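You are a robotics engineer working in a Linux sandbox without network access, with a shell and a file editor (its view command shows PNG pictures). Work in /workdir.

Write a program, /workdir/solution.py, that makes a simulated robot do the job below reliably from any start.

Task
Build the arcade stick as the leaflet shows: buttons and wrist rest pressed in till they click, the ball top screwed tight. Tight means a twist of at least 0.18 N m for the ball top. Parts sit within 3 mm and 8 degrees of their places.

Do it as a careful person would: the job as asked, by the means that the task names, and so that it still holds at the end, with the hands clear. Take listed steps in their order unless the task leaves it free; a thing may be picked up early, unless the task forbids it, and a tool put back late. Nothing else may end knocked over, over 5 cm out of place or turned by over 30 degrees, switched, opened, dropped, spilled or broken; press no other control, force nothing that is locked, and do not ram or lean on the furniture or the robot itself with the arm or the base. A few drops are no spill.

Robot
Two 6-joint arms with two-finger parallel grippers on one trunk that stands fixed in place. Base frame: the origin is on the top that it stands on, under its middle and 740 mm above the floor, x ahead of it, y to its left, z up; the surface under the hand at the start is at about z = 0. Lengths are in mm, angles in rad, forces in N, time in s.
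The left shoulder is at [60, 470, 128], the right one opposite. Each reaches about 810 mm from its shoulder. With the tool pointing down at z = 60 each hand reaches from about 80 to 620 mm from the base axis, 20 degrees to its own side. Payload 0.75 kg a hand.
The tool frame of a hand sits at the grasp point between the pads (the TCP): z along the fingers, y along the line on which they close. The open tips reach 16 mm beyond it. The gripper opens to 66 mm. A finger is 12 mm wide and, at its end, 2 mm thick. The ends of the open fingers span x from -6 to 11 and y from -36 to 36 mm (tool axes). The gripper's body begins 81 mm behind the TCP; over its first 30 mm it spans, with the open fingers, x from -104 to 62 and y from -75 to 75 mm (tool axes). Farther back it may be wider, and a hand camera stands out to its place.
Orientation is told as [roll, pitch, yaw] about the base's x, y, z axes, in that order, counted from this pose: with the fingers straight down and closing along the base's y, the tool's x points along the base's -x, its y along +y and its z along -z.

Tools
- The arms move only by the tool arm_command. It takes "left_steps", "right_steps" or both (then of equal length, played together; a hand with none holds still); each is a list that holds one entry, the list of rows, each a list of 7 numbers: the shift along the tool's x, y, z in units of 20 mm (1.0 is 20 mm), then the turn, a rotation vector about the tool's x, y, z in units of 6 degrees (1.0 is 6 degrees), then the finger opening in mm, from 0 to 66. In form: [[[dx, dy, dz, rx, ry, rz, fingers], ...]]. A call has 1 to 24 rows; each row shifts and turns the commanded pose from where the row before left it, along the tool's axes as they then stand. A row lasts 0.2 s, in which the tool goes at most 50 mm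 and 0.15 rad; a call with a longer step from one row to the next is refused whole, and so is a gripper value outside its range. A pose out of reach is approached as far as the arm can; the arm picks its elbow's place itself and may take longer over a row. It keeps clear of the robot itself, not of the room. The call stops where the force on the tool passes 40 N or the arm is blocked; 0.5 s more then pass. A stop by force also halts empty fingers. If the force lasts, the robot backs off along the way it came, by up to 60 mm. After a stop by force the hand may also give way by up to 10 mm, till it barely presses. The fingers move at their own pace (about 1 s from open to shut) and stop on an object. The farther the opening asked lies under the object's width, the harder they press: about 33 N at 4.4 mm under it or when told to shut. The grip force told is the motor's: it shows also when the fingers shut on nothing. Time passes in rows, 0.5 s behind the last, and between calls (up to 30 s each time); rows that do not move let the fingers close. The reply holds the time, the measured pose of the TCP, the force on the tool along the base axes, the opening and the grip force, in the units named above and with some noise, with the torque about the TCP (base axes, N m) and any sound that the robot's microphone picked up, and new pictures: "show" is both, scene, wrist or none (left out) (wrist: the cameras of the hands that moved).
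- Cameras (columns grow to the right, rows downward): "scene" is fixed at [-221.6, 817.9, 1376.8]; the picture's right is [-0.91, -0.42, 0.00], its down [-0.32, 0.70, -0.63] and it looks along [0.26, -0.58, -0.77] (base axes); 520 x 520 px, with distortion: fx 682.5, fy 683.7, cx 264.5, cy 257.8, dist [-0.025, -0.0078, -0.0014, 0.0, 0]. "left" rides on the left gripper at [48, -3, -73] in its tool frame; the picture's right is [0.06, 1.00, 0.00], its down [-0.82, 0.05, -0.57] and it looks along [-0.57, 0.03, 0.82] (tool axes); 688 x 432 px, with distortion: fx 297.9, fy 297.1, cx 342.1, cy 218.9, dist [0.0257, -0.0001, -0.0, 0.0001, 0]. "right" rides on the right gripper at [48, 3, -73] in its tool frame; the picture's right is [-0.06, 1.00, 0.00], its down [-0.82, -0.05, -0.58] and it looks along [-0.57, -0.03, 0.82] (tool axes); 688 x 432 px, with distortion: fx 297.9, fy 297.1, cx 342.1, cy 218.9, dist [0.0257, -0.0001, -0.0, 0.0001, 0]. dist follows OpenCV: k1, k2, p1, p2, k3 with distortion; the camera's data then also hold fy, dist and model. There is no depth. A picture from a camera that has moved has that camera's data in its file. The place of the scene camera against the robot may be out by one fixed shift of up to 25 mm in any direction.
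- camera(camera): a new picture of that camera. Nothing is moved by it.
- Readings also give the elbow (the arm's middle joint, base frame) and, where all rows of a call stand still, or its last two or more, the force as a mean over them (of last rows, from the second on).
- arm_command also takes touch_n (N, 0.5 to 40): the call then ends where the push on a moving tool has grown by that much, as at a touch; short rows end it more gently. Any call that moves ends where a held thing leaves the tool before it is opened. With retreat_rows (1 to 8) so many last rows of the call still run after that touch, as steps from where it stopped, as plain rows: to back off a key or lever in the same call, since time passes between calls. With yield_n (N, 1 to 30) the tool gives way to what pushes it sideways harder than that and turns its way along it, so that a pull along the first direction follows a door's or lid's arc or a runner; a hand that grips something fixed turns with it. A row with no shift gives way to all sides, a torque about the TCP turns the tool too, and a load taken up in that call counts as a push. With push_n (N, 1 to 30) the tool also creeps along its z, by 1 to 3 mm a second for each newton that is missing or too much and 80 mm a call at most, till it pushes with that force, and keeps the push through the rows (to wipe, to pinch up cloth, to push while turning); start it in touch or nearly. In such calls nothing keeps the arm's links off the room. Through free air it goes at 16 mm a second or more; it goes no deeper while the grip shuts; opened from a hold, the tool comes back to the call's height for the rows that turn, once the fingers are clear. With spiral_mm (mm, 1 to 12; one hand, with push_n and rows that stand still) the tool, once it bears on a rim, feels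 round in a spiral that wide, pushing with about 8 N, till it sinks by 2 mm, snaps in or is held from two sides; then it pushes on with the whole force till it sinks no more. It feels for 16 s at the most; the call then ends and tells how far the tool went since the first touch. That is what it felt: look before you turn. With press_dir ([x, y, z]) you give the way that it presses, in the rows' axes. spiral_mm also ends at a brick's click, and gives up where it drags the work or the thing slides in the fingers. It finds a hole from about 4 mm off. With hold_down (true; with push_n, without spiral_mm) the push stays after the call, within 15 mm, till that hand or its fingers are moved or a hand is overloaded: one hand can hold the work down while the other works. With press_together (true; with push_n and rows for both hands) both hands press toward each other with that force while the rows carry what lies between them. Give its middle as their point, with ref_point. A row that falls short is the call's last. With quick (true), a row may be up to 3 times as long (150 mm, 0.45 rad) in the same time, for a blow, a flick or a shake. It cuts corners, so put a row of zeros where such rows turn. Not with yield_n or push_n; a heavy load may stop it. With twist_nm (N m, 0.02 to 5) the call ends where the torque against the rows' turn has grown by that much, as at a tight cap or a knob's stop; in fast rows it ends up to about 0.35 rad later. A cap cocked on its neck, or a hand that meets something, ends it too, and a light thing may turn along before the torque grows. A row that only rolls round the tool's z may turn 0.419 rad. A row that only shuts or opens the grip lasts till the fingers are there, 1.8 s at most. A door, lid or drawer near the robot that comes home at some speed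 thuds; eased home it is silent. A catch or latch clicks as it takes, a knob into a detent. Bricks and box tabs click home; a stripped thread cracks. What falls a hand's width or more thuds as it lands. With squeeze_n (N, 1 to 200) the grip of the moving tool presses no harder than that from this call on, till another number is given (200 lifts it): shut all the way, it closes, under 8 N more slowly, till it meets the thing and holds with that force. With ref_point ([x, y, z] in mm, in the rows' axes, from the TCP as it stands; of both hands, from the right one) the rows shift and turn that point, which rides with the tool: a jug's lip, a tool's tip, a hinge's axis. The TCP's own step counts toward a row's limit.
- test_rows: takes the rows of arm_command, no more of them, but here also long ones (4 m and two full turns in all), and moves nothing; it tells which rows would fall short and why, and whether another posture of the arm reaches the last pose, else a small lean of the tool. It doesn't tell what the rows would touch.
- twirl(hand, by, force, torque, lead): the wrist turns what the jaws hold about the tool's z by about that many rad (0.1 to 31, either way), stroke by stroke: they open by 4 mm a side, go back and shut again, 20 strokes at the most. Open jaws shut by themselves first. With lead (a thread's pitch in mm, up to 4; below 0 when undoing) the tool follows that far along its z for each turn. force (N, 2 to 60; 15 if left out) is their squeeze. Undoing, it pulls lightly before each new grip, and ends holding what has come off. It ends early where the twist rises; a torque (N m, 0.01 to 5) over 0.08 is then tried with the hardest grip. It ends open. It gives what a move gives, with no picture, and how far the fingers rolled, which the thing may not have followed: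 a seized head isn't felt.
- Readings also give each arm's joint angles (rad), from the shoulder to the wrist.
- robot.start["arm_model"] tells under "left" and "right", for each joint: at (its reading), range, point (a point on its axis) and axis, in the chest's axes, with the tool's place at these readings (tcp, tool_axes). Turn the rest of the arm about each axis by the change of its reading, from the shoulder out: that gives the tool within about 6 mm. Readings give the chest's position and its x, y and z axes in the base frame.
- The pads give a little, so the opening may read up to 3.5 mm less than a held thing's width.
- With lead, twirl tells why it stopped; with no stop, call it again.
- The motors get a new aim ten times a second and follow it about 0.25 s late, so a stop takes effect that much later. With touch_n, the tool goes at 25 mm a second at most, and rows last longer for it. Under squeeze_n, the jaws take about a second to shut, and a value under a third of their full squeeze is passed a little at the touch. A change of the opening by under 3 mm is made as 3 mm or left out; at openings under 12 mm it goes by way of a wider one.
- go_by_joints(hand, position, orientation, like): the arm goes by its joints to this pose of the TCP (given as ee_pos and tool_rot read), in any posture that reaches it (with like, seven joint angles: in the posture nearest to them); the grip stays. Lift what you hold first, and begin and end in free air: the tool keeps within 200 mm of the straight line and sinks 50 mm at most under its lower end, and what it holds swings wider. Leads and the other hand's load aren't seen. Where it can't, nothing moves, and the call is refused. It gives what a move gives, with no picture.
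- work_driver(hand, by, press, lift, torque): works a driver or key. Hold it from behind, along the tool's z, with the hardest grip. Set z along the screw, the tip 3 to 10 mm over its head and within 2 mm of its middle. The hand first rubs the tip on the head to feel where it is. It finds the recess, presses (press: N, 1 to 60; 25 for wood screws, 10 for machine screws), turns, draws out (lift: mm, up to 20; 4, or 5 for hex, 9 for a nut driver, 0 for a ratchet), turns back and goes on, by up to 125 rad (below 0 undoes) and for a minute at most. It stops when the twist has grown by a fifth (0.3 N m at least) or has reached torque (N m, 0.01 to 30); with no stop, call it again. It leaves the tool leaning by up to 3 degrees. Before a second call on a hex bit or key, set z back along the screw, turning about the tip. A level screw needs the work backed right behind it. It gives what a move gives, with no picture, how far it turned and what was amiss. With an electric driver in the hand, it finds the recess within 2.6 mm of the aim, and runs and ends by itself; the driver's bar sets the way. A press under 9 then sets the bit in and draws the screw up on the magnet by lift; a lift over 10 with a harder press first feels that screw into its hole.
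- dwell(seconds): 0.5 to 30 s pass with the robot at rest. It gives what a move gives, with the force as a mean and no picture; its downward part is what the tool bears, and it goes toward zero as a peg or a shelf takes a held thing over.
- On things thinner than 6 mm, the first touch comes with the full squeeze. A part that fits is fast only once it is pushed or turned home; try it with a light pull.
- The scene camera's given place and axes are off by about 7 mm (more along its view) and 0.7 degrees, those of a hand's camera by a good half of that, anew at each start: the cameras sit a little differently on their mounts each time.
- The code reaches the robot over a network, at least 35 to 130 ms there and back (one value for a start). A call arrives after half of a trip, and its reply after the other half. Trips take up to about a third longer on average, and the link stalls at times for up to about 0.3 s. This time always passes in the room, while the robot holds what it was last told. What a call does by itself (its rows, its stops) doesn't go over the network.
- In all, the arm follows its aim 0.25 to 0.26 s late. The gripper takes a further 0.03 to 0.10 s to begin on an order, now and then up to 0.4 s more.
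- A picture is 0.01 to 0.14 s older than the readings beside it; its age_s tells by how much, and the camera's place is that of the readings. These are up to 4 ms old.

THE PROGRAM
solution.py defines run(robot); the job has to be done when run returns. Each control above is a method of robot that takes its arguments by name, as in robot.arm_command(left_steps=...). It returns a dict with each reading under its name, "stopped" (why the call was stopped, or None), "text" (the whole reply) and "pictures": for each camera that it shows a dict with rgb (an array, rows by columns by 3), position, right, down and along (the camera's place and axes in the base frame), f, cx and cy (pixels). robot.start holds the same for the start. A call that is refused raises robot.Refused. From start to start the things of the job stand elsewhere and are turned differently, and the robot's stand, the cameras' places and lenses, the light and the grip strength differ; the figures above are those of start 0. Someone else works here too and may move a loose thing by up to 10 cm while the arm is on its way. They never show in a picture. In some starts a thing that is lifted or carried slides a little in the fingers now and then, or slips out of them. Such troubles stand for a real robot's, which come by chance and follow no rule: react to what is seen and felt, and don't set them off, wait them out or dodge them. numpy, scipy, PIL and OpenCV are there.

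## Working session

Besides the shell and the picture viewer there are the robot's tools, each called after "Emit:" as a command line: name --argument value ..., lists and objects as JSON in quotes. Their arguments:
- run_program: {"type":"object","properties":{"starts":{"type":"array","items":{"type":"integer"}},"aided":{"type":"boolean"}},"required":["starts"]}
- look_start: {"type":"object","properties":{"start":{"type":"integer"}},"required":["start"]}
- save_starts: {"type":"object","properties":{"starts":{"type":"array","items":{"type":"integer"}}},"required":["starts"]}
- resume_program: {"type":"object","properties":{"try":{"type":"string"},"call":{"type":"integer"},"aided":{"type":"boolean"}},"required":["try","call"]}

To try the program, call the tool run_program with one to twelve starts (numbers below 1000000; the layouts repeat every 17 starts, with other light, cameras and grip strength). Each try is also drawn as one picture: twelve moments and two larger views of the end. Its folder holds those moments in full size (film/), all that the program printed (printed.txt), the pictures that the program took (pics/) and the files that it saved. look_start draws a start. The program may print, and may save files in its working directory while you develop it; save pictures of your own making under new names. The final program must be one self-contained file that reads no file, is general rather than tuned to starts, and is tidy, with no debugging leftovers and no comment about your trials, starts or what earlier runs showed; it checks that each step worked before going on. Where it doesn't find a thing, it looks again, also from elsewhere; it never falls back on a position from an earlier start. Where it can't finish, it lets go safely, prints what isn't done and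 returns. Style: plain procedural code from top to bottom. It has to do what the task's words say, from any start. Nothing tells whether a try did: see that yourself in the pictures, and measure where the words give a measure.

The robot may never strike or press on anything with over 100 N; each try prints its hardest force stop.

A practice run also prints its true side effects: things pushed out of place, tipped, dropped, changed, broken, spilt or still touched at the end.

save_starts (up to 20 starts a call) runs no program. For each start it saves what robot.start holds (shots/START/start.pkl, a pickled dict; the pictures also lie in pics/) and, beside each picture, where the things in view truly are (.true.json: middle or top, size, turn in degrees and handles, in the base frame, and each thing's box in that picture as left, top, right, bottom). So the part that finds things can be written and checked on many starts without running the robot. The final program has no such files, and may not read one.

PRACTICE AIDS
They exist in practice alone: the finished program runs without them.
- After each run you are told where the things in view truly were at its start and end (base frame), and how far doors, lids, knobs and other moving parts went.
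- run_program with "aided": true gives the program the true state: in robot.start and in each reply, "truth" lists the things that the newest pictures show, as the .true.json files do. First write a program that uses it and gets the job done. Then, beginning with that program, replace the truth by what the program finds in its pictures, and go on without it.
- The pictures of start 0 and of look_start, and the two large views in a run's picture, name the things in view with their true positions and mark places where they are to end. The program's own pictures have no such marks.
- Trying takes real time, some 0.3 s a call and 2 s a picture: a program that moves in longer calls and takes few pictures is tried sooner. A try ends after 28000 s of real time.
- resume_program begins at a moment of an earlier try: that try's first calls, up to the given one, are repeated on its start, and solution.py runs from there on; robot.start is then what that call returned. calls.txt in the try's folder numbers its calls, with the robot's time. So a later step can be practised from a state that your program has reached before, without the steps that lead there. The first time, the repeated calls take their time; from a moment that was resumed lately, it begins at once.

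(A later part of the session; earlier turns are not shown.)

```bash
cd /workdir; cat dev/src/55_room.py dev/src/60_survey.py
```

```text
# ---------------------------------------------------------------- room for the hands

LEAFLET_HALF, LEAFLET_DEPTH, LEAFLET_HEIGHT = 210.0, 195.0, 265.0
MARGINS = (0, 1, 2, 3, 5, 8)
WAYPOINTS = {"right": (290, -230, 100), "left": (290, 150, 100)}


def map_clutter(views, case):
    """A height map of what is not part of the job, and how far to the right the wall stands."""
    wood, paper, known = np.zeros((3, *MAP_SHAPE), np.float32)
    for view in views:
        image, clear = level_map(view, colours(view), 0.0)
        red, green, blue = image.transpose(2, 0, 1) + 2
        clear &= np.linalg.norm(MAP_SPOTS - view["camera"][:3, 3], axis=2) < 2.3 * view["camera"][2, 3]
        wood += clear & (blue < 0.73 * red) & (blue > 0.45 * red) & (green > 0.8 * red) & (green > 50)
        paper += clear & (blue > 0.74 * red) & (green > 0.88 * red) & (green > 90)
        known += clear
    other = (wood < 0.3 * known) | (known == 0)
    other &= ~(np.abs(carry(inverse(case), MAP_SPOTS)[..., :2]) < CASE_HALF + 25).all(axis=2)
    other = cv2.medianBlur(other.astype(np.uint8), 11)
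    for operation, size in ((cv2.MORPH_OPEN, 19), (cv2.MORPH_CLOSE, 31)):
        other = cv2.morphologyEx(other, operation, np.ones((size, size), np.uint8))
    heights = other * np.clip(cv2.distanceTransform(other, cv2.DIST_L2, 5) * MAP_CELL * 5 - 90, 20, 120)

    def foot(along, across):
        beyond = np.maximum(np.abs(along - 25) - 25, np.abs(across) - LEAFLET_HALF)
        return [1.0 * (beyond < 0), 1.0 * (beyond > 0) * (beyond < 15) * (along < 30) - (beyond < 0)]

    score, leaflet = best_placement([paper / (known + 0.1), wood / (known + 0.1)], foot, 235, range(-40, 41))
    if score > 800:
        along, across, _ = carry(inverse(leaflet), MAP_SPOTS).transpose(2, 0, 1)
        under = (along > 0) & (along < LEAFLET_DEPTH) & (np.abs(across) < LEAFLET_HALF + 3)
        heights[(along > -90) & (along < LEAFLET_DEPTH) & (np.abs(across) < LEAFLET_HALF + 90) & (paper > 0)] = 0
        heights[(along > -90) & (along < 0) & (np.abs(across) < LEAFLET_HALF + 40)] = 0
        heights = np.where(under, np.minimum(2 * along + 8, LEAFLET_HEIGHT), heights)
    strip = (np.abs(MAP_SPOTS[0, :, 0] - 330) < 110)
    bare = wood[:, strip].sum(axis=1) > 0.5 * known[:, strip].sum(axis=1)
    wall = max(-MAP_SPOTS[np.argmax(np.convolve(bare, np.ones(5), "valid") == 5), 0, 1], 590.0)
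    # The robot's post leans back from its foot.
    xs, ys = MAP_SPOTS[..., 0], MAP_SPOTS[..., 1]
    heights[np.hypot(xs, ys) < 46] = 120
    heights[((xs < 15) & (np.abs(ys) < 25)) | (ys < 5 - wall)] = 600
    return heights, wall


def map_heights(world, without=None):
    """Height maps of all things but one part, widened by each of the margins."""
    heights = world["clutter"].copy()

    def add(frame, corners, top):
        cells = (carry(frame, corners)[:, :2] - MAP_CORNER) / MAP_CELL
        patch = cv2.fillConvexPoly(np.zeros(MAP_SHAPE, np.uint8), cv2.convexHull(np.round(16 * cells).astype(np.int32)), 1, shift=4)
        heights[patch > 0] = np.maximum(heights[patch > 0], top)

    add(world["case"], BOX_CORNERS, CASE_TOP)
    add(world["case"], LEVER + 4 * spokes(8), CASE_TOP + SHAFT_HEIGHT)
    add(world["board"], np.sign(BOX_CORNERS) * BOARD_HALF, 2 * BOARD_HALF[2])
    for peg in (-1, 1):
        add(world["board"], 5 * spokes(8) + (peg * PEG_SPACING, 0, 0), PEG_TOP)
    for part in world["parts"]:
        frame = world["case"] @ pose(part["seat"]) if part["built"] else part["frame"]
        if part is not without and frame is not None:
            points = carry(frame, CLOUDS[part["kind"]])
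            for top in np.unique(np.ceil(points[:, 2] / 4) * 4)[-3:]:
                add(pose(), points[points[:, 2] > top - 4], min(top, points[:, 2].max()))
    return [cv2.dilate(heights, cv2.getStructuringElement(cv2.MORPH_ELLIPSE, (2 * cells + 1,) * 2)) for cells in MARGINS]


def hand_points(opening):
    """Points on the hand's hull in the tool frame."""
    points = []
    for back, side, along, out in product((0, 6, 12, 20, 28, 38, 50, 65, 80), (1, -1), (0, 0.5, 1), (0, 1)):
        points.append(((1 - along) * (-1.5 - 0.36 * back) + along * (8.1 + 0.25 * back),
                       side * (opening / 2 + (2.7 + 0.4 * back if out else 0.1 * back)), 15.8 - back))
    for xs, ys, zs in (((-60, -30, 0, 31, 62), (-75, -50, -25, 0, 25, 50, 75), (-81, -111)),
                       ((-104, -82), (-50, -25, 0, 25, 50), (-95, -130)), ((40, 66), (-22, 0, 22), (-62,)),
                       ((-55, 55), (-45, 45), (-150, -200, -240))):
        points += product(xs, ys, zs)
    return np.array(points, float)


def clearance(heights, points):
    """How far the lowest of these points lies above a height map."""
    cells = np.clip(np.round((points[:, :2] - MAP_CORNER) / MAP_CELL).astype(int), 0, np.array(MAP_SHAPE[::-1]) - 1)
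    return (points[:, 2] - heights[cells[:, 1], cells[:, 0]]).min()


def room_for(maps, points):
    """How many of the margins fit between these points and the things on the table."""
    return sum(clearance(heights, points) > 0 for heights in maps)


def lifted(arm, frame, height):
    """A pose raised to a height, and drawn in or out as far as the arm's reach needs."""
    reach = wrist_reach(arm, frame) * (1, 1, 0)
    inward = unit(reach) * np.sign(340 - np.linalg.norm(reach))
    for back in range(0, 160, 8):
        goal = shifted(frame, max(height - frame[2, 3], 0) * UP + back * inward)
        if posture(arm, goal) is not None:
            return goal
    return None


def way_is_free(arm, heights, points, start, end):
    joints = [posture(arm, frame) + arm["offsets"] for frame in (start, end)]
    for frame in path_between(arm, *joints, 15.0):
        wrist = wrist_reach(arm, frame)
        if (clearance(heights, carry(frame, points)) < 10
                or np.linalg.norm(wrist) > REACH + 10 or np.hypot(*wrist[:2]) < 90):
            return False
    return True


def travel(world, arm, goal, part=None):
    """Takes the hand, with the part that it holds, up, across and down to a pose, no higher than it must."""
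    maps, points, start = map_heights(world, part), hand_points(max(arm["width"], arm["grip"])), tool_pose(arm)
    if part is not None:
        points = np.vstack([points, carry(part["hold"], hull(part["kind"]))])
    if posture(arm, goal) is None or clearance(maps[0], carry(goal, points)) <= 0:
        return False
    waypoint = pose(WAYPOINTS[arm["name"]], tool_axes(0.0))
    # Where the start or the goal is too tight for a wide margin at the sides, the hand goes higher instead.
    for heights, via, height in product((maps[-2], maps[0] + 30), ([], [waypoint]),
                                        range(int(min(start[2, 3], goal[2, 3])), 340, 15)):
        stops = [lifted(arm, frame, height) for frame in [start, *via, goal]]
        if (all(stop is not None for stop in stops)
                and all(way_is_free(arm, heights, points, *leg) for leg in zip(stops, stops[1:]))):
            for stop in stops + [goal]:
                if not np.allclose(stop, start, atol=0.01) and not move(arm, stop, 20.0 if stop is goal else 35.0):
                    withdraw(arm, 30 * UP)
                    return False
                start = stop
            return True
    return False


# ---------------------------------------------------------------- looking round

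# Places of the tool (x, y, z, yaw, pitch) from which each camera surveys its part of the table.
LOOKOUTS = {
    "right": [(350, -180, 270, -1.2, 0.35), (350, -110, 270, -1.2, 0.35), (210, -250, 270, -1.2, 0.35),
              (150, -250, 270, -0.6, 0.35), (210, -110, 270, 0.0, 0.35), (210, -320, 270, 0.6, 0.35)],
    "left": [(280, 240, 270, -0.6, 0.35), (280, 170, 270, 0.0, 0.35), (210, 100, 270, 0.0, 0.6),
             (210, 30, 270, 0.6, 0.35)],
}
VARIATIONS = (0.0, 1.0, -1.0)
PARKING = {"right": (300, -440, 250), "left": (280, 400, 260)}


def park(arm):
    rise(arm)
    move(arm, pose(PARKING[arm["name"]], tool_axes(0.0)))


def rise(arm):
    goal = lifted(arm, tool_pose(arm), TRAVEL_HEIGHT)
    if tool_pose(arm)[2, 3] < TRAVEL_HEIGHT - 15 and goal is not None:
        move(arm, goal, 25)


def facing(arm, spot, axes, distance):
    """The tool's pose with these axes at which its camera looks at a spot from a distance."""
    return pose(spot - axes @ (arm["mount"][:3, 3] + distance * arm["mount"][:3, 2]), axes)


def sweep(arm, variation=0.0):
    views = []
    rise(arm)
    for x, y, z, yaw, pitch in LOOKOUTS[arm["name"]]:
        place = (x + 30 * variation, y - 25 * variation, z - 30 * abs(variation))
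        goal = lifted(arm, pose(place, tool_axes(yaw + 0.7 * variation, pitch)), 0.0)
        if goal is not None and move(arm, goal):
            views.append(look(arm))
    return views


def balance_colours(arm, views):
    """Takes the camera's colour cast from the wood of the table."""
    seen = []
    for view in views:
        image, known = level_map(view, view["picture"]["rgb"], 0.0)
        seen.append(image[known & (np.abs(MAP_SPOTS[..., :2] - (260, -180)) < (180, 320)).all(axis=2)].astype(float))
    seen = np.vstack(seen) + 1
    wood = seen[(seen[:, 0] > 1.1 * seen[:, 2]) & (seen[:, 1] > 0.72 * seen[:, 0]) & (seen[:, 1] > 60)]
    arm["gains"] = np.array([1.13, 1.0, 0.72]) / np.median(wood / wood[:, 1:2], axis=0)


def look_at_case(arm, case, count):
    """Looks at the case from postures that differ as much as they can."""
    options, taken, views = [], [arm["joints"]], []
    for yaw, pitch, roll, distance in product(np.arange(-2.2, 1.9, 0.4), (-0.45, -0.2, 0.1, 0.4), (-0.2, 0.2), (230, 290, 360)):
        goal = facing(arm, case[:3, 3] + 25 * np.array([np.cos(yaw), np.sin(yaw), 0]), tool_axes(yaw, pitch, roll), distance)
        x, y, z = goal[:3, 3]
        if z > TRAVEL_HEIGHT - 15 and 100 < x < 400 and np.hypot(x, y) > 170:
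            joints = posture(arm, goal)
            if joints is not None and abs(joints[5]) < 2.0 and joints[2] < 2.3:
                options.append((goal, joints))
    while options and len(views) < count:
        goal, joints = max(options, key=lambda option: min(np.linalg.norm((option[1] - other) * (2, 2, 2, 2, 2, 1)) for other in taken))
        taken.append(joints)
        move(arm, goal)
        views.append(look(arm))
    return views


def match_case(arms, views, case):
    """Matches the case's edges in the views, the surest first, calibrating as it goes."""
    for view in sorted(views, key=lambda view: np.linalg.norm(project(view, case[:3, 3]) - (344, 170))):
        if view.get("tried") or not inside(np.ones((432, 688), bool), project(view, case[:3, 3]))[0]:
            continue
        fit, view["tried"] = seek_case(view, case), True
        if fit is not None:
            view["edges"] = fit[1]
            if not any("edges" in other for other in views if other is not view):
                case = flat_pose(fit[0][0, 3], fit[0][1, 3], CASE_TOP, yaw_of(fit[0]))
            case = calibrate(arms, views, case)
    return case


def survey(right, left):
    """Looks the table over with both hands and calibrates them; gives the views and the case's pose."""
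    for arm in (right, left):
        renew_aim(arm)
    park(left)
    for _ in range(4):
        views, case = [], None
        for arm in (right, left):
            arm["offsets"] = np.zeros(6)
            own = sweep(arm)
            calibrate_mount(arm, own)
            balance_colours(arm, own)
            case = guess_case(own) if case is None else case
            own += look_at_case(arm, case, 3)
            park(arm)
            calibrate_mount(arm, own)
            views += own
            case = match_case([right] if arm is right else [right, left], views, case)
        # A last look with the first hand shows whether the case stood still throughout.
        views += look_at_case(right, case, 1)
        views[-1]["fingers"] = find_finger_edges(views[-1], 2)
        case = match_case([right, left], views, case)
        matched = [view for view in views if "edges" in view]
        if ("edges" in views[-1] and all(sum(view["arm"] is arm for view in matched) > 1 for arm in (right, left))
                and all(np.mean(misses(view, view["edges"], frame=case) ** 2) < 3.5 for view in matched)):
            return views, case
        print("The views of the case do not agree; looking again.")
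    raise Unfinished("the case was not found")


def look_down_at(world, arm, spot, count):
    """Views of a spot from above, with the hand turned another way for each."""
    options, views, yaws = [], [], []
    for yaw, pitch, distance in product(YAWS[::2], (0.5, 0.25, 0.0, -0.3), (230, 300)):
        goal = facing(arm, spot, tool_axes(yaw, pitch), distance)
        cost = ease(arm, goal)
        if cost is not None:
            options.append((cost + 6 * (0.5 - pitch), yaw, goal))
    maps = map_heights(world)
    for _, yaw, goal in sorted(options, key=lambda option: option[0]):
        if (len(views) < count and all(abs(wrapped(yaw - other)) > 0.9 for other in yaws)
                and room_for(maps[-1:], carry(goal, hand_points(OPEN)) - 15 * UP) and travel(world, arm, goal)):
            yaws.append(yaw)
            views.append(look(arm))
    return views


def follow_case(world, views):
    """Keeps track of the case in views that should show it; tells whether one of them did."""
    views = [view for view in views if inside(clear_of_fingers(view), project(view, carry(world["case"], case_edges()[0]))).mean() > 0.4]
    for anew in (False, True):
        guess = guess_case(views) if anew and views else world["case"]
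        for view in views:
            fit = seek_case(view, guess, world["parts"])
            if fit is not None:
                if np.abs(carry(fit[0], BOX_CORNERS) - carry(world["case"], BOX_CORNERS))[:, :2].max() > 5:
                    world["case"] = flat_pose(fit[0][0, 3], fit[0][1, 3], CASE_TOP, yaw_of(fit[0]))
                return True
    return False


def make_way(world, arm):
    """Parks the other arm."""
    other = world["left"] if arm is world["right"] else world["right"]
    goal = pose(PARKING[other["name"]], tool_axes(0.0))
    if np.linalg.norm((tool_pose(other) - goal)[:3, 3]) > 20 and not travel(world, other, goal):
        park(other)


def look_all_over(world, variation):
    """Finds the case and the loose parts afresh with both hands; tells whether the case was seen."""
    views = []
    for arm in (world["left"], world["right"]):
        make_way(world, arm)
        arm["grip"] = OPEN
        views += sweep(arm, variation)
    seen = follow_case(world, views[::-1])
    world["board"] = find_board(world, views)
    loose = [part for part in world["parts"] if not part["built"]]
    for part in loose:
        part["frame"], part["blocked"] = None, []
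    find_parts(world, views, loose)
    return seen


def find_case_again(world):
    """Looks for a case that is no longer where it was."""
    if not any(look_all_over(world, variation) for variation in VARIATIONS):
        raise Unfinished("the case was not found again")
    world["case lost"] = False


def look_at_spots(world, part, spots, count):
    """Looks for a part from above each of the spots."""
    views = []
    for spot in spots:
        arm = world["right"] if spot[1] < 60 - 0.35 * spot[0] else world["left"]
        make_way(world, arm)
        arm["grip"] = OPEN
        views += look_down_at(world, arm, spot, count)
    follow_case(world, views)
    find_parts(world, views, [part])


def search(world, part):
    """Looks for a part round where it was last seen, then all over the table, close by the case and from elsewhere."""
    if "last seen" in part:
        look_at_spots(world, part, [part["last seen"]], 2)
    for variation in VARIATIONS:
        if part["frame"] is None:
            look_all_over(world, variation)
        if part["frame"] is None:
            ways = spokes(4) @ turn(0.5 * variation * UP).T
            look_at_spots(world, part, carry(world["case"], ways * (170, 130, 0)) * (1, 1, 0), 2)
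    if part["frame"] is None:
        raise Unfinished(f"the {part['name']} was not found")
```

```bash
cd /workdir; cat dev/src/70_handle.py dev/src/75_ball.py
```

```text
# ---------------------------------------------------------------- taking parts and setting them down

# For each kind: the point on its axis that is gripped, where that point lies in the tool frame,
# and how far the hand may lean when it builds the part in.
GRIPS = {
    "arcade button": (5.0, (3.0, 0, 10.5), 0.46),
    "menu button": (5.0, (3.0, 0, 10.5), 0.46),
    "wrist rest": (2.0, (3.0, 0, 11.5), 0.05),
    "sleeve": (7.0, (3.0, 0, 10.0), 0.2),
    "dust disc": (0.0, (3.0, 0, 11.5), 0.2),
    "ball top": (0.0, (0.0, 0, 7.0), 0.07),
}
YAWS = np.radians(np.arange(-180, 180, 15))
PITCHES = (0.0, -0.15, 0.15, -0.3, 0.3, -0.45, 0.45, -0.6, 0.6, -0.75, 0.75)
HOVER = 45.0
# The thin disc is gripped gently, all else with the full force.
SQUEEZE = {"dust disc": 12}
# What it costs to have room for only so many of the margins.
CRAMPED = (np.inf, 12, 6, 3, 1.5, 0.5, 0)


def is_endwise(kind, hold):
    """Whether a part is held by its ends."""
    return kind != "ball top" and abs(hold[1, 2]) > 0.7


def toward_hand(kind, frame, axes):
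    """A part's pose, told end for end where it is the same both ways and its top points away from the hand."""
    flip = kind in ("sleeve", "dust disc") and frame[:3, 2] @ axes[:, 2] > 0
    return frame @ np.diag([-1.0, 1, -1, 1]) if flip else frame


def grasp_pose(kind, frame, axes):
    """The tool's pose, with these axes, that grips a resting part."""
    along, point, _ = GRIPS[kind]
    along *= not is_endwise(kind, axes.T @ frame[:3, :3])
    tool = pose(carry(toward_hand(kind, frame, axes), along * UP) - axes @ point, axes)
    floor = carry(frame, CLOUDS[kind])[:, 2].min()
    if kind == "dust disc":
        floor = -np.inf if abs(floor - PEG_SHOULDER) < 4 or floor > CASE_TOP + 15 else floor - 1.3
    elif floor > CASE_TOP - 20:
        floor = max(floor, CASE_TOP)
    return shifted(tool, max(floor + 1.0 - carry(tool, [TIP_FRONT, TIP_REAR])[:, 2].min(), 0) * UP)


def breadth(kind, hold):
    """How wide a part is between the fingers."""
    return np.ptp(CLOUDS[kind] @ hold[1, :3])


def backed(tool, distance):
    return tool @ pose(-distance * UP)


def lean_of(hold):
    """The hand's pitch at which the part that it holds is upright."""
    return np.arctan2(hold[0, 2], -hold[2, 2])


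def upright_axes(hold, yaw):
    """The tool's axes, at a yaw, at which the part that it holds is upright."""
    return turn(yaw * UP) @ turn_onto(TOOL_DOWN @ hold[:3, 2], UP) @ TOOL_DOWN


def can_build(world, arm, kind, hold, allowance=0.0):
    """Whether a part can be built in as this hand holds it."""
    return arm is world["right"] and angle_between(hold[:3, 2], -UP) < GRIPS[kind][2] + allowance


def ease(arm, tool):
    """A cost for the wrist's turn from the middle of its range and for stretching; None out of reach."""
    joints = posture(arm, tool)
    return None if joints is None else 0.25 * joints[5] ** 2 + 3 * max(0.6 - joints[2], 0)


def plan_grasp(world, part):
    """The best grasp of a part: the arm, the tool's axes and the opening; None if there is none."""
    kind, frame, maps, best = part["kind"], part["frame"], map_heights(world, part), (130, None)
    way = frame[:3, 0] if kind == "wrist rest" else frame[:3, 2]
    quarters = (0, 2) if kind in ("wrist rest", "ball top") else range(4)
    yaws = YAWS if np.hypot(*way[:2]) < 0.04 else np.arctan2(way[1], way[0]) + np.pi / 2 * np.array(quarters)
    for arm, yaw, pitch in product((world["right"], world["left"]), yaws, PITCHES[:3] if kind == "wrist rest" else PITCHES):
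        axes = tool_axes(yaw, pitch)
        tool = grasp_pose(kind, frame, axes)
        costs = [ease(arm, place) for place in (tool, backed(tool, HOVER))]
        if None in costs:
            continue
        hold = inverse(tool) @ toward_hand(kind, frame, axes)
        cost = max(costs) + 4 * abs(pitch) + 8 * sum(np.abs(tool - other).max() < 12 and angle_between(axes[:, 0], other[:3, 0]) < 0.6
                                                     for other in part["blocked"])
        if not can_build(world, arm, kind, hold):
            cost += 25 if is_endwise(kind, hold) else 5 + 8 * max(abs(lean_of(hold)) - 0.7, 0)
        for gap in (20, 14, 9):
            opening = breadth(kind, hold) + gap
            points = np.vstack([carry(backed(tool, back), hand_points(wide))
                                for back, wide in ((0, opening), (HOVER / 2, opening), (HOVER, OPEN))])
            # Where no grasp has room by the map, the one that lacks the least is felt for.
            room = room_for(maps, points)
            total = cost + 0.1 * (20 - gap) + (CRAMPED[room] if room else 45 - 2 * clearance(maps[0], points))
            if total < best[0]:
                best = (total, (arm, axes, opening))
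    return best[1]


def hand_view(view):
    """A view with its camera told in the tool frame."""
    return dict(view, camera=view["mount"], blocks=(), held=True)


def measure_hold(view, part):
    """Where a part sits in the fingers, from a view of that hand and where it sat before; None if it is not seen."""
    kind, best = part["kind"], (0.45, None)
    slack = {"wrist rest": (5, 0.1, 0, 0, 0, 1), "ball top": (5, 0.5, 1, 0, 0, 0)}.get(kind, (5, 0.5, 2, 0, 4, 0))
    for shift in ((0, 0, 0), (0, 0, 4), (4, 0, 0), (-4, 0, 0))[:1 if kind == "wrist rest" else 4]:
        fitted, ((fit, shown),) = fit_part([hand_view(view)], part, shifted(part["hold"], shift), slack, (12, 8, 5, 3, 2))
        if fit / (shown + 3) > best[0] + 0.03:
            best = (fit / (shown + 3), fitted)
        if best[0] > 0.75:
            break
    return best[1]


def see_part(world, view, part):
    """A resting part's pose as a close view shows it, or None where it is not about where it was."""
    mark_blocks(world, [view])
    kind, before, best = part["kind"], part["frame"], (0.0, None)
    for floor in floors_under(world, part, before):
        frame = pose(lying(kind, before[:3, 3], floor, before[:3, 2])[:3, 3], before[:3, :3])
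        frame = fit_part([view], part, frame, (10, 10, 0, 0, 0, 10 * has_heading(kind, frame)), (24, 16, 10, 6))[0]
        mark, frame = judge([view], part, frame)
        mark -= 0.3 if np.linalg.norm((frame - before)[:2, 3]) < 3 else 0.55
        if mark > best[0]:
            best = (mark, frame)
    return best[1]


def ball_turn(view, before, frame):
    """The ball's axes from the hole that a view shows, or else from how far it has rolled off its side."""
    hole = find_hole(view, frame[:3, 3])[1]
    if hole is not None:
        return turn_onto(UP, -hole)
    return turn(np.cross(UP, (frame - before)[:3, 3]) / BALL * (before[2, 2] < 0.95)) @ before[:3, :3]


def look_closely(world, arm, part, axes):
    """A resting part's pose as the hand sees it from just above its grasp, or None."""
    tool = grasp_pose(part["kind"], part["frame"], axes)
    for aside in (40, 20, 0) if part["kind"] == "sleeve" and part["frame"][2, 2] > 0.7 else (0, 30):
        if travel(world, arm, backed(tool, HOVER) @ pose((aside, 0, 0))):
            view = look(arm)
            frame = see_part(world, view, part)
            if frame is not None:
                return pose(frame[:3, 3], ball_turn(view, part["frame"], frame)) if part["kind"] == "ball top" else frame
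    part["blocked"].append(tool)
    return None


def still_holds(arm, part):
    """Whether a part is still between the fingers; if not, notes where it was lost."""
    if part["hold"] is not None and arm["width"] < 0.55 * breadth(part["kind"], part["hold"]):
        print(f"The {part['name']} slipped out of the fingers.")
        part["hold"], part["last seen"] = None, tool_pose(arm)[:3, 3] * (1, 1, 0)
    return part["hold"] is not None


def pick(world, arm, part, axes, opening):
    """Looks at a part from close by, takes it and lifts it; tells whether the hand has it."""
    kind, before, arm["grip"] = part["kind"], part["frame"], OPEN
    part["last seen"], part["frame"] = before[:3, 3], look_closely(world, arm, part, axes)
    frame = part["frame"]
    if frame is None or np.linalg.norm((frame - before)[:3, 3]) > 9 or angle_between(frame[:3, 2], before[:3, 2]) > 0.35:
        return False
    if has_heading(kind, frame):
        axes = frame[:3, :3] @ before[:3, :3].T @ axes
    tool, arm["grip"] = grasp_pose(kind, frame, axes), opening
    if posture(arm, tool) is None:
        return False
    if move(arm, backed(tool, HOVER - 5), 15) and move(arm, backed(tool, 7), 5, touch_n=12) and settle(arm, tool, 0.9, 4):
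        set_grip(arm, 0, squeeze_n=SQUEEZE.get(kind, 200))
        hold = inverse(tool_pose(arm)) @ toward_hand(kind, frame, axes)
        if -6 < arm["width"] - breadth(kind, hold) < 2.5:
            part["hold"], part["frame"] = shifted(hold, (0, -hold[1, 3], 0)), None
            withdraw(arm, 30 * UP)
            return still_holds(arm, part)
        set_grip(arm, opening)
    part["blocked"].append(tool)
    withdraw(arm, HOVER * -axes[:, 2])
    return False


def fetch(world, part):
    """Takes a part with the hand that suits it; gives that arm, or None."""
    if part["frame"] is None:
        return None
    grasp = plan_grasp(world, part)
    if grasp is None:
        part["last seen"], part["frame"] = part["frame"][:3, 3], None
        return None
    make_way(world, grasp[0])
    return grasp[0] if pick(world, grasp[0], part, *grasp[1:]) else None


def resting_axes(kind, hold, yaw):
    """The tool's axes, at a yaw, that stand a held part up, or else lay it as a step toward that."""
    lean, most = lean_of(hold), max(PITCHES)
    if is_endwise(kind, hold):
        return tool_axes(yaw)
    if abs(lean) < most and abs(hold[1, 2]) < 0.3:
        return upright_axes(hold, yaw)
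    if kind != "ball top" and abs(lean) > most + 0.25:
        lean -= np.sign(lean) * np.pi / 2
    return tool_axes(yaw, np.clip(lean, -most, most))


def plan_setting(world, arm, part):
    """The tool's pose that rests its part on a free patch of the table within the right hand's reach."""
    kind, hold, maps, best = part["kind"], part["hold"], map_heights(world, part), (np.inf, None)
    free, clear_of_tall = (cv2.distanceTransform(np.uint8(maps[0] <= height), cv2.DIST_L2, 5) * MAP_CELL for height in (0, 30))
    cost = (np.linalg.norm(MAP_SPOTS - tool_pose(arm)[:3, 3], axis=2) / 100
            - np.minimum(free, 80) / 10 - np.minimum(clear_of_tall, 130) / 20)[::8, ::8].ravel()
    spots, hand = MAP_SPOTS[::8, ::8].reshape(-1, 3), hand_points(arm["width"] + 20)
    usable = (free[::8, ::8].ravel() > 22) & (spots[:, 0] > 130) & (spots[:, 1] > -440)
    for one, reach in ((world["right"], 520), (arm, 560)):
        away = np.linalg.norm((spots - one["points"][1])[:, :2], axis=1)
        usable &= (away < reach) & (away > 230)
    for index in np.flatnonzero(usable)[np.argsort(cost[usable])][:80]:
        for yaw in YAWS[::2]:
            axes = resting_axes(kind, hold, yaw)
            frame = lying(kind, spots[index], 0.3, axes @ hold[:3, 2])
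            tool = pose(frame[:3, 3] - axes @ hold[:3, 3], axes)
            tool = shifted(tool, max(0.5 - carry(tool, hand[hand[:, 2] > 0])[:, 2].min(), 0) * UP)
            total = cost[index] + CRAMPED[room_for(maps, carry(tool, hand))]
            if kind == "wrist rest":
                total += CRAMPED[room_for(maps, carry(tool @ hold, hull(kind)) + UP)]
            if total < best[0]:
                costs = [ease(arm, place) for place in (tool, shifted(tool, 30 * UP))]
                if None not in costs and total + max(costs) < best[0]:
                    best = (total + max(costs), tool)
    return best[1]


def set_down(world, arm, part):
    """Rests a held part on the table, as nearly upright as the hand can, and lets go."""
    kind, seen = part["kind"], measure_hold(look(arm), part)
    part["hold"] = part["hold"] if seen is None else seen
    tool = plan_setting(world, arm, part)
    if tool is None or not travel(world, arm, shifted(tool, 25 * UP), part):
        return
    if move(arm, shifted(tool, 5 * UP), 5, touch_n=10):
        lower(arm, tool, 2.5, 0.0)
    if still_holds(arm, part):
        frame = tool_pose(arm) @ part["hold"]
        if kind != "ball top" and frame[2, 2] > 0.9:
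            frame[:3, :3] = turn_onto(frame[:3, 2], UP) @ frame[:3, :3]
        part["frame"], part["hold"], part["blocked"] = frame, None, []
        set_grip(arm, arm["width"] + 5)
    set_grip(arm, arm["grip"] + 12)
    withdraw(arm, HOVER * -tool[:3, 2])


def put_away(world, arm, part):
    """Frees a hand of the part that it may still hold."""
    for _ in range(3):
        if still_holds(arm, part):
            set_down(world, arm, part)
    if part["hold"] is not None:
        raise Unfinished(f"the {part['name']} could not be set down")


# ---------------------------------------------------------------- the ball's hole

# Where the right hand holds the ball out, and how the left hand is turned to look at it.
SHOWING = pose((330, 0, 260), tool_axes(np.radians(60), -1.0))
PEERING = tool_axes(np.radians(-120), -1.0)


def find_hole(view, centre):
    """How clearly a view shows the ball's hole, a dark spot with red all round it, and its direction or None."""
    red, green, _ = colours(view).transpose(2, 0, 1) + 6
    toward = turn_onto(UP, unit(view["camera"][:3, 3] - centre))
    grid = np.radians(np.array(list(product(np.arange(-66, 67, 1.5), repeat=2))))
    grid = grid[np.hypot(*grid.T) < np.radians(66)]
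    frames = toward @ Rotation.from_rotvec(np.column_stack([grid, np.zeros(len(grid))])).as_matrix()

    def ring(image, radius):
        points = centre + np.einsum("nij,kj->nki", frames, radius * spokes(12) + 16.0 * UP)
        return sample(image, project(view, points).reshape(len(frames), -1, 2))

    dark = np.log(np.hstack([ring(red, 0.8), ring(red, 1.8)]).mean(axis=1))
    score = (np.log(np.sort(ring(red, 4.3))[:, 1]) - dark) * (np.sort(ring(red / green, 4.3))[:, 2] > 1.3)
    if score.max() < 0.25:
        return 0.0, None
    near = frames[:, :, 2] @ frames[score.argmax(), :, 2] > np.cos(0.2)
    weights = near * np.maximum(score - 0.5 * score.max(), 0)
    return score.max(), unit(weights @ frames[:, :, 2])


def inspect_ball(world, part):
    """Shows the held ball to the left camera and notes which way its hole points; tells whether that was seen."""
    right, left, found = world["right"], world["left"], []
    left["grip"] = OPEN
    if not (travel(world, right, SHOWING, part) and still_holds(right, part)
            and travel(world, left, facing(left, SHOWING[:3, 3], PEERING, 185))):
        return False
    view = look(right)
    seen = measure_hold(view, part)
    part["hold"] = part["hold"] if seen is None else seen
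    found.append(find_hole(hand_view(view), part["hold"][:3, 3]))
    for roll in (0.0, 2.0, -2.0):
        if move(right, SHOWING @ pose(axes=turn(roll * UP))) and still_holds(right, part):
            view = look(left)
            ball, ((fit, _),) = fit_part([view], part, tool_pose(right) @ part["hold"], (15, 15, 15, 0, 0, 0), (28, 18, 10, 6, 3, 2))
            score, hole = find_hole(view, ball[:3, 3])
            if fit > 15 and hole is not None:
                found.append((score, tool_pose(right)[:3, :3].T @ hole))
    make_way(world, right)
    if not still_holds(right, part):
        return False
    best = max(found, key=lambda entry: entry[0])[1]
    # An unseen hole may lie under a finger.
    hole = unit(np.array([0.0, 1.0, -0.3])) if best is None else unit(
        sum(score * way for score, way in found if way is not None and angle_between(way, best) < 0.2))
    part["hold"][:3, :3] = turn_onto(UP, -hole)
    return best is not None
```

```bash
cd /workdir; cat dev/src/80_build.py dev/src/85_screw.py dev/src/90_run.py; cat dev/h_rec.py dev/res.sh dev/build.sh dev/sum.sh
```

```text
# ---------------------------------------------------------------- building

# For each kind: how far above its seat it first meets the case or the lever, and where it is let go.
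HEIGHTS = {"arcade button": (16.2, 10.0), "menu button": (16.2, 10.0), "wrist rest": (4.0, 0.5),
           "sleeve": (37.0, 4.0), "dust disc": (37.0, 8.0), "ball top": (10.0, 0.0)}
CLICKING = ("arcade button", "menu button", "wrist rest")
# How far above its seat a button stands when it is cocked in its hole.
COCKED = 8.0
CLOSED_TIPS = np.array([3.3, 0.0, 15.8])


def see_case(world, view, parts):
    """The case's pose as a close view shows it, or None where it is not about where it was."""
    case, edges, share = fit_case(view, world["case"], (12, 8, 5, 3, 2, 2), parts)
    near = np.linalg.norm(carry(case, BOX_CORNERS) - carry(world["case"], BOX_CORNERS), axis=1).max() < 9
    return case if near and share > 0.58 and len(edges[0]) > 40 else None


def release_room(maps, part, tool):
    """How high over its seat a part is let go, so that the fingers clear its neighbours, and their room there."""
    kind, lowest = part["kind"], HEIGHTS[part["kind"]][1]
    for height in (lowest, lowest + 1.5, lowest + 3) if kind in GROOVES else (lowest,):
        room = room_for(maps, carry(shifted(tool, height * UP), hand_points(breadth(kind, part["hold"]) + 8)))
        if room > 0:
            break
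    return height, room


def seat_options(world, part):
    """The poses of the right hand that would hold a part in its seat, the best first."""
    arm, kind, hold, maps, options = world["right"], part["kind"], part["hold"], map_heights(world, part), []
    (entry, lowest), yaws, view = HEIGHTS[kind], YAWS, make_view(arm, arm["lens"])
    clear = clear_of_fingers(view) & ~cover(view, [(kind, view["tool"] @ hold)])
    points, _, names = case_edges()
    points = points[~np.isin(names, [other["edges"] for other in world["parts"] if other["built"]])]
    if kind == "wrist rest":
        yaws = yaw_of(world["case"]) - yaw_of(pose(axes=upright_axes(hold, 0.0)) @ hold) + np.array([0, np.pi])
    for yaw in yaws:
        axes = upright_axes(hold, yaw)
        tool = pose(carry(world["case"], part["seat"]) - axes @ hold[:3, 3], axes)
        (release, room), cost = release_room(maps, part, tool), ease(arm, shifted(tool, (entry + 25) * UP))
        if room > 0 and cost is not None:
            shown = inside(clear, project(view, carry(world["case"], points), shifted(tool, (entry + 15) * UP) @ arm["mount"]))
            options.append((cost + release - lowest + CRAMPED[min(room + 2, 6)] - min(shown.sum(), 180) / 45, tool))
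    return [tool for _, tool in sorted(options, key=lambda option: option[0])]


def line_up(world, part):
    """Carries a part over its seat and looks at both; gives the tool's pose that seats it, or None."""
    arm, kind, unseen = world["right"], part["kind"], 0
    for attempt in range(4):
        options = seat_options(world, part)
        if not options:
            return None
        tool = options[min(2 * attempt, len(options) - 1)]
        arrived = travel(world, arm, shifted(tool, (HEIGHTS[kind][0] + 15 + 25 * unseen) * UP), part)
        if not still_holds(arm, part):
            return None
        if not arrived:
            continue
        view = look(arm)
        hold = measure_hold(view, part)
        if hold is None:
            return None
        part["hold"], case = hold, see_case(world, view, world["parts"])
        if not can_build(world, arm, kind, hold, 0.06):
            return None
        if case is not None:
            axes = turn_onto(tool[:3, :3] @ hold[:3, 2], UP) @ tool[:3, :3]
            if kind == "wrist rest":
                axes = turn(UP * wrapped(2 * (yaw_of(case) - yaw_of(pose(axes=axes) @ hold))) / 2) @ axes
            return pose(carry(case, part["seat"]) - axes @ hold[:3, 3], axes)
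        unseen += 1
        if unseen == 2:
            world["case lost"] = True
            return None
    return None


def lower(arm, tool, first, last):
    """Lowers the hand from one height over a pose to another; tells whether nothing held it up."""
    for height in np.linspace(first, last, int(np.ceil((first - last) / 2.5)) + 1):
        goal = shifted(tool, height * UP)
        if not move(arm, goal, 3) or tool_pose(arm)[2, 3] - goal[2, 3] > (1.5 if arm["force"][2] > 4.5 else 3.5):
            return False
    return True


def push_along(arm, steps, **options):
    """Keeps the hand pushing while it takes these steps along its x and y."""
    send(arm, [[x / 20, y / 20, 0.0, 0.0, 0.0, 0.0, arm["grip"]] for x, y in steps], **options)
    arm["aim"], arm["adrift"] = arm["joints"].copy(), True


def feel_for_seat(arm):
    """Lets the hand feel round for the seat of a part that bears on a rim."""
    push_along(arm, [(0, 0)] * 2, push_n=8, spiral_mm=4)


def slide_in(arm):
    """Works the free end of the wrist rest into the recess, then slides it along until the other end follows."""
    wiggle = [(0, 1.5), (0, 1.5), (0, -2), (0, -2), (0, -2), (0, 1.5), (0, 1.5)]
    push_along(arm, [(0, 0)] * 3 + wiggle + [(-2, 0)] * 6 + wiggle + [(0, 0)], push_n=5)


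def insert(world, part, tool):
    """Lowers a lined-up part into its seat and, if it goes in, lets go."""
    arm, entry = world["right"], HEIGHTS[part["kind"]][0]
    release = release_room(map_heights(world, part), part, tool)[0]
    start = tool @ pose((4, 0, 0)) if part is world["rest"] else tool
    move(arm, shifted(start, (entry + 12) * UP), 15)
    settle(arm, shifted(start, (entry + 4) * UP), 0.3)
    down = lower(arm, start, entry + 1.5, release)
    if part is world["rest"]:
        slide_in(arm)
    elif not down and still_holds(arm, part):
        feel_for_seat(arm)
    if not still_holds(arm, part) or tool_pose(arm)[2, 3] - tool[2, 3] > release + 2.2:
        withdraw(arm, (entry + 15) * UP)
        return
    set_grip(arm, arm["width"] + 9)
    part["hold"] = None
    withdraw(arm, (tool[2, 3] + entry + 30 - tool_pose(arm)[2, 3]) * UP)


def wears_sleeve(view, case):
    """Whether the lever is black farther out than its bare shaft reaches."""
    lever, shade = case @ pose(LEVER), log_shade(view)
    side = np.cross(UP, unit(carry(inverse(lever), view["camera"][:3, 3]) * (1, 1, 0)))
    rings = [[out * sense * side + height * UP for out in (5.3, 5.8) for height in (20, 22, 24)] for sense in (1, -1)]
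    *flanks, top = (np.median(sample(shade, project(view, carry(lever, ring)))) for ring in (*rings, 19 * spokes(24)))
    return min(flanks) < top - 0.33


def is_seated(world, view, part):
    """Whether a view shows a part in its seat, where a button may also stand cocked."""
    case = see_case(world, view, [dict(other, built=True) if other is part else other for other in world["parts"]])
    if case is None:
        return False
    world["case close by"], view["blocks"] = case, ()
    if part["kind"] == "sleeve":
        return wears_sleeve(view, case)
    for height in (0.0, COCKED) if part["kind"] in GROOVES else (max(part["proud"], 0),):
        seat = case @ pose(part["seat"] + height * UP)
        slack, searches = ((2, 2, 2, 10, 10, 0), (14, 9)) if height == COCKED else ((3, 3, 1, 0, 0, 0), ())
        frame, ((fit, shown),) = fit_part([view], part, seat, slack, (*searches, 6, 4, 2.5))
        if fit > 0.5 * shown > 5 and np.linalg.norm((frame - seat)[:3, 3]) < 3:
            part["proud"] = height
            return True
    return False


def in_own_seat(world, part):
    return np.linalg.norm(part["frame"][:3, 3] - carry(world["case"], part["seat"])) < 8 and part["frame"][2, 2] > 0.9


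def clicked(arm):
    return any("snap" in sound or "click" in sound for sound in arm["heard"])


def press(world, part):
    """Presses the part below the hand home with the closed fingers; tells whether it clicked."""
    arm = world["right"]
    if clicked(arm):
        return True
    spot = carry(world["case close by"], part["seat"] + CLOUDS[part["kind"]][:, 2].max() * UP)
    axes = tool_pose(arm)[:3, :3]
    tool = pose(spot - axes @ CLOSED_TIPS, axes)
    set_grip(arm, 0)
    top = 1.5 * part["proud"]
    if move(arm, shifted(tool, (top + 12) * UP), 10) and settle(arm, shifted(tool, (top + 4) * UP), 0.8, 4):
        for depth in np.arange(-top, 20, 1.6):
            if clicked(arm) or not move(arm, shifted(tool, -depth * UP), 2, False) or arm["force"][2] > 35:
                break
    withdraw(arm, 35 * UP)
    return clicked(arm)


# ---------------------------------------------------------------- screwing the ball on

# The wrist's angle at the start of a stroke, and the stroke.
STROKE_START, STROKE = -2.6, 4.7
# The thread's pitch, and how far above its seat the ball lies on the thread's start.
THREAD_PITCH, THREAD_START = 1.0, 5.3
# The twist beyond the wrist's friction to which the ball is turned, in N m: half as much again as tight.
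TIGHT = 0.27
# How the ball is held once it is on its thread.
CENTRED = pose((0, 0, 7), TOOL_DOWN)


def twist(arm, hold, angle, **options):
    """Turns the hand clockwise about the ball, along the thread if it grips; tells whether nothing stopped it."""
    ball, sink = forward(arm, arm["aim"])[0] @ hold, THREAD_PITCH / (2 * np.pi) * (arm["grip"] == 0)
    frames = [ball @ pose(-share * sink * UP, turn(-share * UP)) @ inverse(hold)
              for share in np.linspace(0, angle, int(abs(angle) / (0.25 if hold is CENTRED else 0.14)) + 2)]
    arm["aim"] = solve_joints(arm, frames[-1], arm["aim"] + angle * np.eye(6)[5])
    return send(arm, rows_along(frames, arm["grip"]) + still_rows(arm, 1), **options)


def wound_back(arm, tool, hold):
    """A pose of the tool, turned about the ball so that the wrist has a whole stroke ahead of it."""
    joints = posture(arm, tool)
    wrist = arm["joints"][5] if joints is None else joints[5]
    return tool @ hold @ pose(axes=turn((wrist - STROKE_START) * UP)) @ inverse(hold)


def stroke(arm, part, hold, frictions):
    """Turns the gripped ball on by a stroke and lets go; tells whether its twist showed it to be tight."""
    before, shown = arm["joints"][5], 0
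    if twist(arm, hold, STROKE, twist_nm=0.12):
        frictions.append(arm["twist"])
    else:
        for _ in range(14):
            if shown < 2 and arm["width"] > 30 and arm["joints"][5] < STROKE_START + STROKE + 0.7:
                twist(arm, hold, 0.05)
                shown = (shown + 1) * (arm["twist"] - max(np.median(frictions), 0.05) > TIGHT)
    part["proud"] -= THREAD_PITCH * (arm["joints"][5] - before) / (2 * np.pi)
    set_grip(arm, 48)
    return shown == 2


def set_on_stud(world, part, tool):
    """Lowers the lined-up ball onto the stud and, if it goes on, gives it a first turn and lets go."""
    arm, entry, hold = world["right"], HEIGHTS["ball top"][0], part["hold"]
    tool, part["proud"] = wound_back(arm, tool, hold), 0.0
    move(arm, shifted(tool, (entry + 12) * UP))
    for aside in (0 * UP, 0 * UP, *1.3 * spokes(6)):
        place = shifted(tool, aside)
        settle(arm, shifted(place, (entry + 4) * UP), 0.3)
        if lower(arm, place, entry + 1.5, 0.0) or not still_holds(arm, part):
            break
        if tool_pose(arm)[2, 3] - tool[2, 3] < THREAD_START + 2:
            part["hold"], part["proud"] = None, THREAD_START
            stroke(arm, part, hold, [0.05])
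            break
        move(arm, shifted(place, (entry + 7) * UP), 3, False)
    withdraw(arm, 35 * UP)


def screw_home(world, part):
    """Screws the ball below the hand on, gripping it anew by sight for each stroke; tells whether it is tight."""
    arm, frictions, tight = world["right"], [0.05], False
    spot = carry(world["case close by"], part["seat"])
    upright = turn_onto(tool_pose(arm)[:3, 2], -UP) @ tool_pose(arm)[:3, :3]
    axes = wound_back(arm, pose(spot + 40 * UP, upright), CENTRED)[:3, :3]
    move(arm, pose(spot + 40 * UP, axes))
    for _ in range(16):
        ball, view = pose(spot + max(part["proud"], 0) * UP), look(arm)
        ball, ((fit, shown),) = fit_part([view], part, ball, (8, 8, 0, 0, 0, 0), (24, 14, 8, 4, 2))
        spot[:2] = ball[:2, 3]
        if not (fit > 0.5 * shown > 5 and settle(arm, pose(ball[:3, 3] + CENTRED[2, 3] * UP, axes), 0.7, 8)):
            break
        set_grip(arm, 0, squeeze_n=200)
        tight = stroke(arm, part, CENTRED, frictions)
        if tight:
            break
        if arm["adrift"]:
            withdraw(arm, 30 * UP)
        twist(arm, CENTRED, STROKE_START - arm["joints"][5])
    set_grip(arm, OPEN)
    withdraw(arm, 35 * UP)
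    return tight and part["proud"] < 1


# ---------------------------------------------------------------- the job

def install(world, part):
    """Puts the part that the right hand holds in its seat; tells whether it left the hand there."""
    arm, is_ball = world["right"], part["kind"] == "ball top"
    if is_ball and not (inspect_ball(world, part) and can_build(world, arm, "ball top", part["hold"], 0.06)):
        return False
    tool = line_up(world, part)
    if tool is not None:
        (set_on_stud if is_ball else insert)(world, part, tool)
    return part["hold"] is None and np.hypot(*(tool_pose(arm)[:3, 3] - carry(world["case"], part["seat"]))[:2]) < 30


def make_fast(world, part):
    """Makes sure that a part lies in its seat, and presses or screws it home; tells whether it is built in."""
    arm, kind = world["right"], part["kind"]
    seat = carry(world["case"], part["seat"])
    make_way(world, arm)
    set_grip(arm, OPEN)
    places = [pose(seat + 65 * UP + aside * axes[:, 0], axes)
              for aside in (0, 30) for axes in map(tool_axes, YAWS[::3])]
    places = sorted((place for place in places if ease(arm, place) is not None), key=lambda place: ease(arm, place))
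    over_it, efforts = np.linalg.norm(tool_pose(arm)[:3, 3] - seat) < 90, 0
    for place in [None] * int(over_it) + places[:5:2]:
        if (place is None or travel(world, arm, place)) and is_seated(world, look(arm), part):
            if screw_home(world, part) if kind == "ball top" else kind not in CLICKING or press(world, part):
                return True
            efforts, arm["grip"] = efforts + 1, OPEN
            if efforts == 2 and kind == "ball top":
                raise Unfinished("the ball top could not be screwed tight")
            if efforts == 2:
                break
    part["last seen"] = seat
    return False


def build_in(world, part):
    """Takes a part, by way of the table where it must change hands or be righted, and builds it in."""
    world["right"]["heard"].clear()
    for _ in range(14):
        if world["case lost"]:
            find_case_again(world)
        if part["frame"] is None:
            search(world, part)
            if in_own_seat(world, part) and make_fast(world, part):
                return
            if in_own_seat(world, part) and part["kind"] not in CLICKING:
                part["frame"] = None
                continue
        on_top = [other for other in world["parts"] if part is world["rest"] and other is not part
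                  and other["frame"] is not None and beyond_edge(part["frame"], REST_HALF, other["frame"][:3, 3]) < 2]
        taken = on_top[0] if on_top else part
        arm = fetch(world, taken)
        if arm is None:
            continue
        if taken is part and can_build(world, arm, part["kind"], part["hold"]) and install(world, part):
            if make_fast(world, part):
                return
        put_away(world, arm, taken)
    raise Unfinished(f"the {part['name']} could not be built in")


def look_round(world):
    """Calibrates the arms and maps the table."""
    views, world["case"] = survey(world["right"], world["left"])
    world["clutter"], wall = map_clutter(views, world["case"])
    world["right"]["elbow limit"] = wall - 90
    world["board"] = find_board(world, views)
    find_parts(world, views, world["parts"])


def let_go(arm):
    """Opens a hand, low over whatever is under it if it still holds a part, and parks it."""
    if arm["grip"] == 0 and arm["width"] > 5:
        move(arm, shifted(tool_pose(arm), (17 - tool_pose(arm)[2, 3]) * UP), 5, touch_n=8)
    set_grip(arm, OPEN)
    withdraw(arm, 30 * UP)
    park(arm)


def run(robot):
    parts = list_parts()
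    world = {"right": make_arm(robot, "right"), "left": make_arm(robot, "left"), "case lost": False, "parts": parts,
             "rest": next(part for part in parts if part["kind"] == "wrist rest")}
    try:
        look_round(world)
        for part in parts:
            build_in(world, part)
            part["built"], part["frame"] = True, None
    except (Unfinished, robot.Refused) as trouble:
        print(f"Stopped: {trouble}. Not built in: {', '.join(part['name'] for part in parts if not part['built'])}.")
    else:
        print("The arcade stick is built.")
    for arm in (world["right"], world["left"]):
        let_go(arm)


# ---- dev recorder
import pickle,time,traceback,os
np.set_printoptions(precision=1,suppress=True,linewidth=200)
REC=[]; G={'calls':0}
def look(arm):
    reply = arm["robot"].camera(camera=arm["name"])
    v=make_view(arm, reply["pictures"][arm["name"]])
    v['truth']=reply.get('truth'); v['n']=len(REC); v['call']=G['calls']
    v['offsets']=arm['offsets'].copy(); v['by']=traceback.extract_stack()[-2].name
    if 'W' in G:
        v['case']=G['W']['case']; v['parts']=[{k:(x.copy() if hasattr(x,'copy') else x) for k,x in p.items()} for p in G['W']['parts']]
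    REC.append(v); return v
def strip_arm(a): return {k:v for k,v in a.items() if k not in('robot','reply')}
def dump(robot,**more):
    A={}
    for v in REC: A.setdefault(v['arm']['name'],strip_arm(v['arm']))
    pickle.dump(dict(start=robot.start,views=[dict(v,arm=A[v['arm']['name']],layers={}) for v in REC],arms=A,**more),open('log.pkl','wb'))
_print=print
def say(*a):
    with open('trace.txt','a') as f: _print(*a,file=f)
def print(*a): say('PRINT',*a); _print(*a,flush=True)
def miss(arm,goal):
    t=tool_pose(arm); return np.r_[t[:3,3]-goal[:3,3],np.degrees(turn_vector(t[:3,:3]@goal[:3,:3].T))]
def told(arm,n=260):
    r=arm['reply']; return f"F{arm['force']} w{arm['width']} "+' '.join(l for l in r['text'].split('\n') if not any(k in l for k in('_ee_pos','_tool_rot','_wrist_force','_ft_torque','_width','_gripper_force','joint angles','_elbow','chest','time_s','truth','mean force','joints allow')))[:n]
def tr(arm,name):
    return [(t['centre'],t['tilt'],t['yaw']) for t in look(arm)['truth'] or [] if name in t['name']]
class Counted:
    def __init__(s,r): s.r=r; s.start=r.start; s.Refused=r.Refused
    def __getattr__(s,k):
        def call(**kw):
            G['calls']+=1
            if G['calls']-G.get('since',0)>G.get('limit',330): raise KeyError('too many calls')
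            r=getattr(s.r,k)(**kw); G['t']=r.get('time_s',G.get('t',0))
            for l in [l for l in r.get('text','').splitlines() if l.startswith('heard') or 'approached as far' in l]+([r['stopped']] if r.get('stopped') else []): say('   !',G['calls'],k,l[:150])
            return r
        return call
def brief(x):
    if isinstance(x,np.ndarray) and x.shape==(4,4): return f"{x[:3,3]}z{np.round(x[:3,2],2).tolist()}"
    if isinstance(x,dict): return x.get('name','')
    if isinstance(x,tuple): return ' '.join(brief(y) for y in x)
    if isinstance(x,np.ndarray) and x.shape==(3,3): return str(np.degrees(Rotation.from_matrix(x@TOOL_DOWN).as_euler('xyz')).round())
    if isinstance(x,float): return f'{x:.2f}'
    return str(x)
def trace(name,show=None):
    f=globals()[name]
    def g(*a,**k):
        r=f(*a,**k); s=brief(r) if show is None else show(r,*a)
        if s is not None: say(f" {G['calls']}/v{len(REC)-1} {name}",s)
        return r
    globals()[name]=g
for n in('plan_grasp','look_closely','measure_hold','install','is_seated','find_case_again','plan_setting','find_hole','follow_case','make_fast','screw_home'): trace(n)
trace('search',lambda r,W,p:brief(p['frame']))
trace('pick',lambda r,W,a,p,*_:f"{r} w{a['width']} {brief(p['hold'])}")
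trace('inspect_ball',lambda r,W,p:f"{r} {brief(p['hold'])}")
trace('slide_in',lambda r,a:f"{tool_pose(a)[:3,3]} {told(a,500)}")
trace('see_case',lambda r,W,v,*_:'None' if r is None else f"{(r-W['case'])[:3,3]} {np.degrees(turn_vector(r[:3,:3]@W['case'][:3,:3].T))}")
trace('lower',lambda r,a,t,*_:f"{r} {miss(a,t)} F{a['force']}")
trace('feel_for_seat',lambda r,a:f"{tool_pose(a)[:3,3]} {told(a,500)}")
trace('press',lambda r,W,*_:f"{r}")
trace('travel',lambda r,W,a,g,*_:None if r else f"FAILED {a['name']} {brief(g)}")
trace('twist',lambda r,a,h,ang:f"{r} {ang:.2f} q6 {a['joints'][5]:.2f} T {a['twist']:.2f} w{a['width']} {tool_pose(a)[:3,3]} F{a['force']}")
trace('stroke',lambda r,a,p,*_:f"{r} proud {p['proud']:.2f}")
MOVES=[]
_send=send
def send(arm,rows,**o):
    q=arm['joints'].copy(); aim=arm['aim'].copy(); ad=arm['adrift']; ok=_send(arm,rows,**o)
    MOVES.append(dict(arm=arm['name'],q0=q,aim=aim,q1=arm['joints'].copy(),o=o,n=len(rows),ok=ok,adrift=ad,call=G['calls'],F=arm['force'],goal=G.pop('goal',None),by=[f.name for f in traceback.extract_stack()[-4:-1]],lead=arm['lead'].copy()))
    return ok
_aim_for=aim_for
def aim_for(arm,goal,*a): G['goal']=goal; return _aim_for(arm,goal,*a)
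def save_state(W,name):
    pickle.dump((dict(W,right=strip_arm(W['right']),left=strip_arm(W['left'])),G['calls']),open(name+'.pkl','wb'))
_build_in=build_in
def build_in(W,p):
    G['W']=W; G['since']=G['calls']; i=[q is p for q in W['parts']].index(True); save_state(W,f'state{i}')
    say(f"== {i} {p['name']} call {G['calls']} t{G.get('t',0):.0f} {brief(p['frame'])}"); _build_in(W,p)
def load_state(robot,path):
    W,G['calls']=pickle.load(open(path,'rb')); G['since']=G['calls']
    for n in('right','left'): W[n]['robot']=robot; W[n]['reply']=robot.start
    for p in W['parts']: p.setdefault('proud',0.0)
    W['board'][2,3]=7.5
    G['W']=W; return W
_run=run
def run(robot):
    robot=Counted(robot); t0=time.time()
    try: (globals().get('experiment') or _run)(robot)
    finally:
        say('end',G['calls'],G.get('t'),round(time.time()-t0)); W=G.get('W',{}); dump(robot,moves=MOVES,case=W.get('case'),clutter=W.get('clutter'),board=W.get('board'))
#!/bin/bash
# res.sh RUN i : build a hook that resumes RUN at part i
cd /workdir
cat > dev/h_y.py <<P
def experiment(robot):
    W=load_state(robot,'/workdir/runs/$1/state$2.pkl')
    try:
        for part in W['parts'][$2:${3:-12}]:
            build_in(W,part); part["built"], part["frame"] = True, None
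    except Unfinished as e: say('Stopped',e)
    for arm in (W['right'],W['left']): let_go(arm)
P
dev/build.sh dev/h_rec.py dev/h_y.py; grep "^== $2 " runs/$1/trace.txt runs/$1/printed.txt -h 2>/dev/null
#!/bin/bash
cd /workdir; cat dev/src/*.py "$@" > solution.py; python3 -m py_compile solution.py && rm -rf __pycache__
#!/bin/bash
# odd lines of runs
for r in "$@"; do echo "#### $r"; f=$r/trace.txt; [ -f $f ] || f=$r/printed.txt; grep -v "heard: snap\|twist\|stroke\|torque grew" $f | grep -n "False\|None\|FAILED\|!\|search\|PRINT\|^end\|Error\|agree\|feel_for\|find_case" | grep -v "find_hole\|follow_case" | cut -c1-170 | head -${N:-25}; done
```

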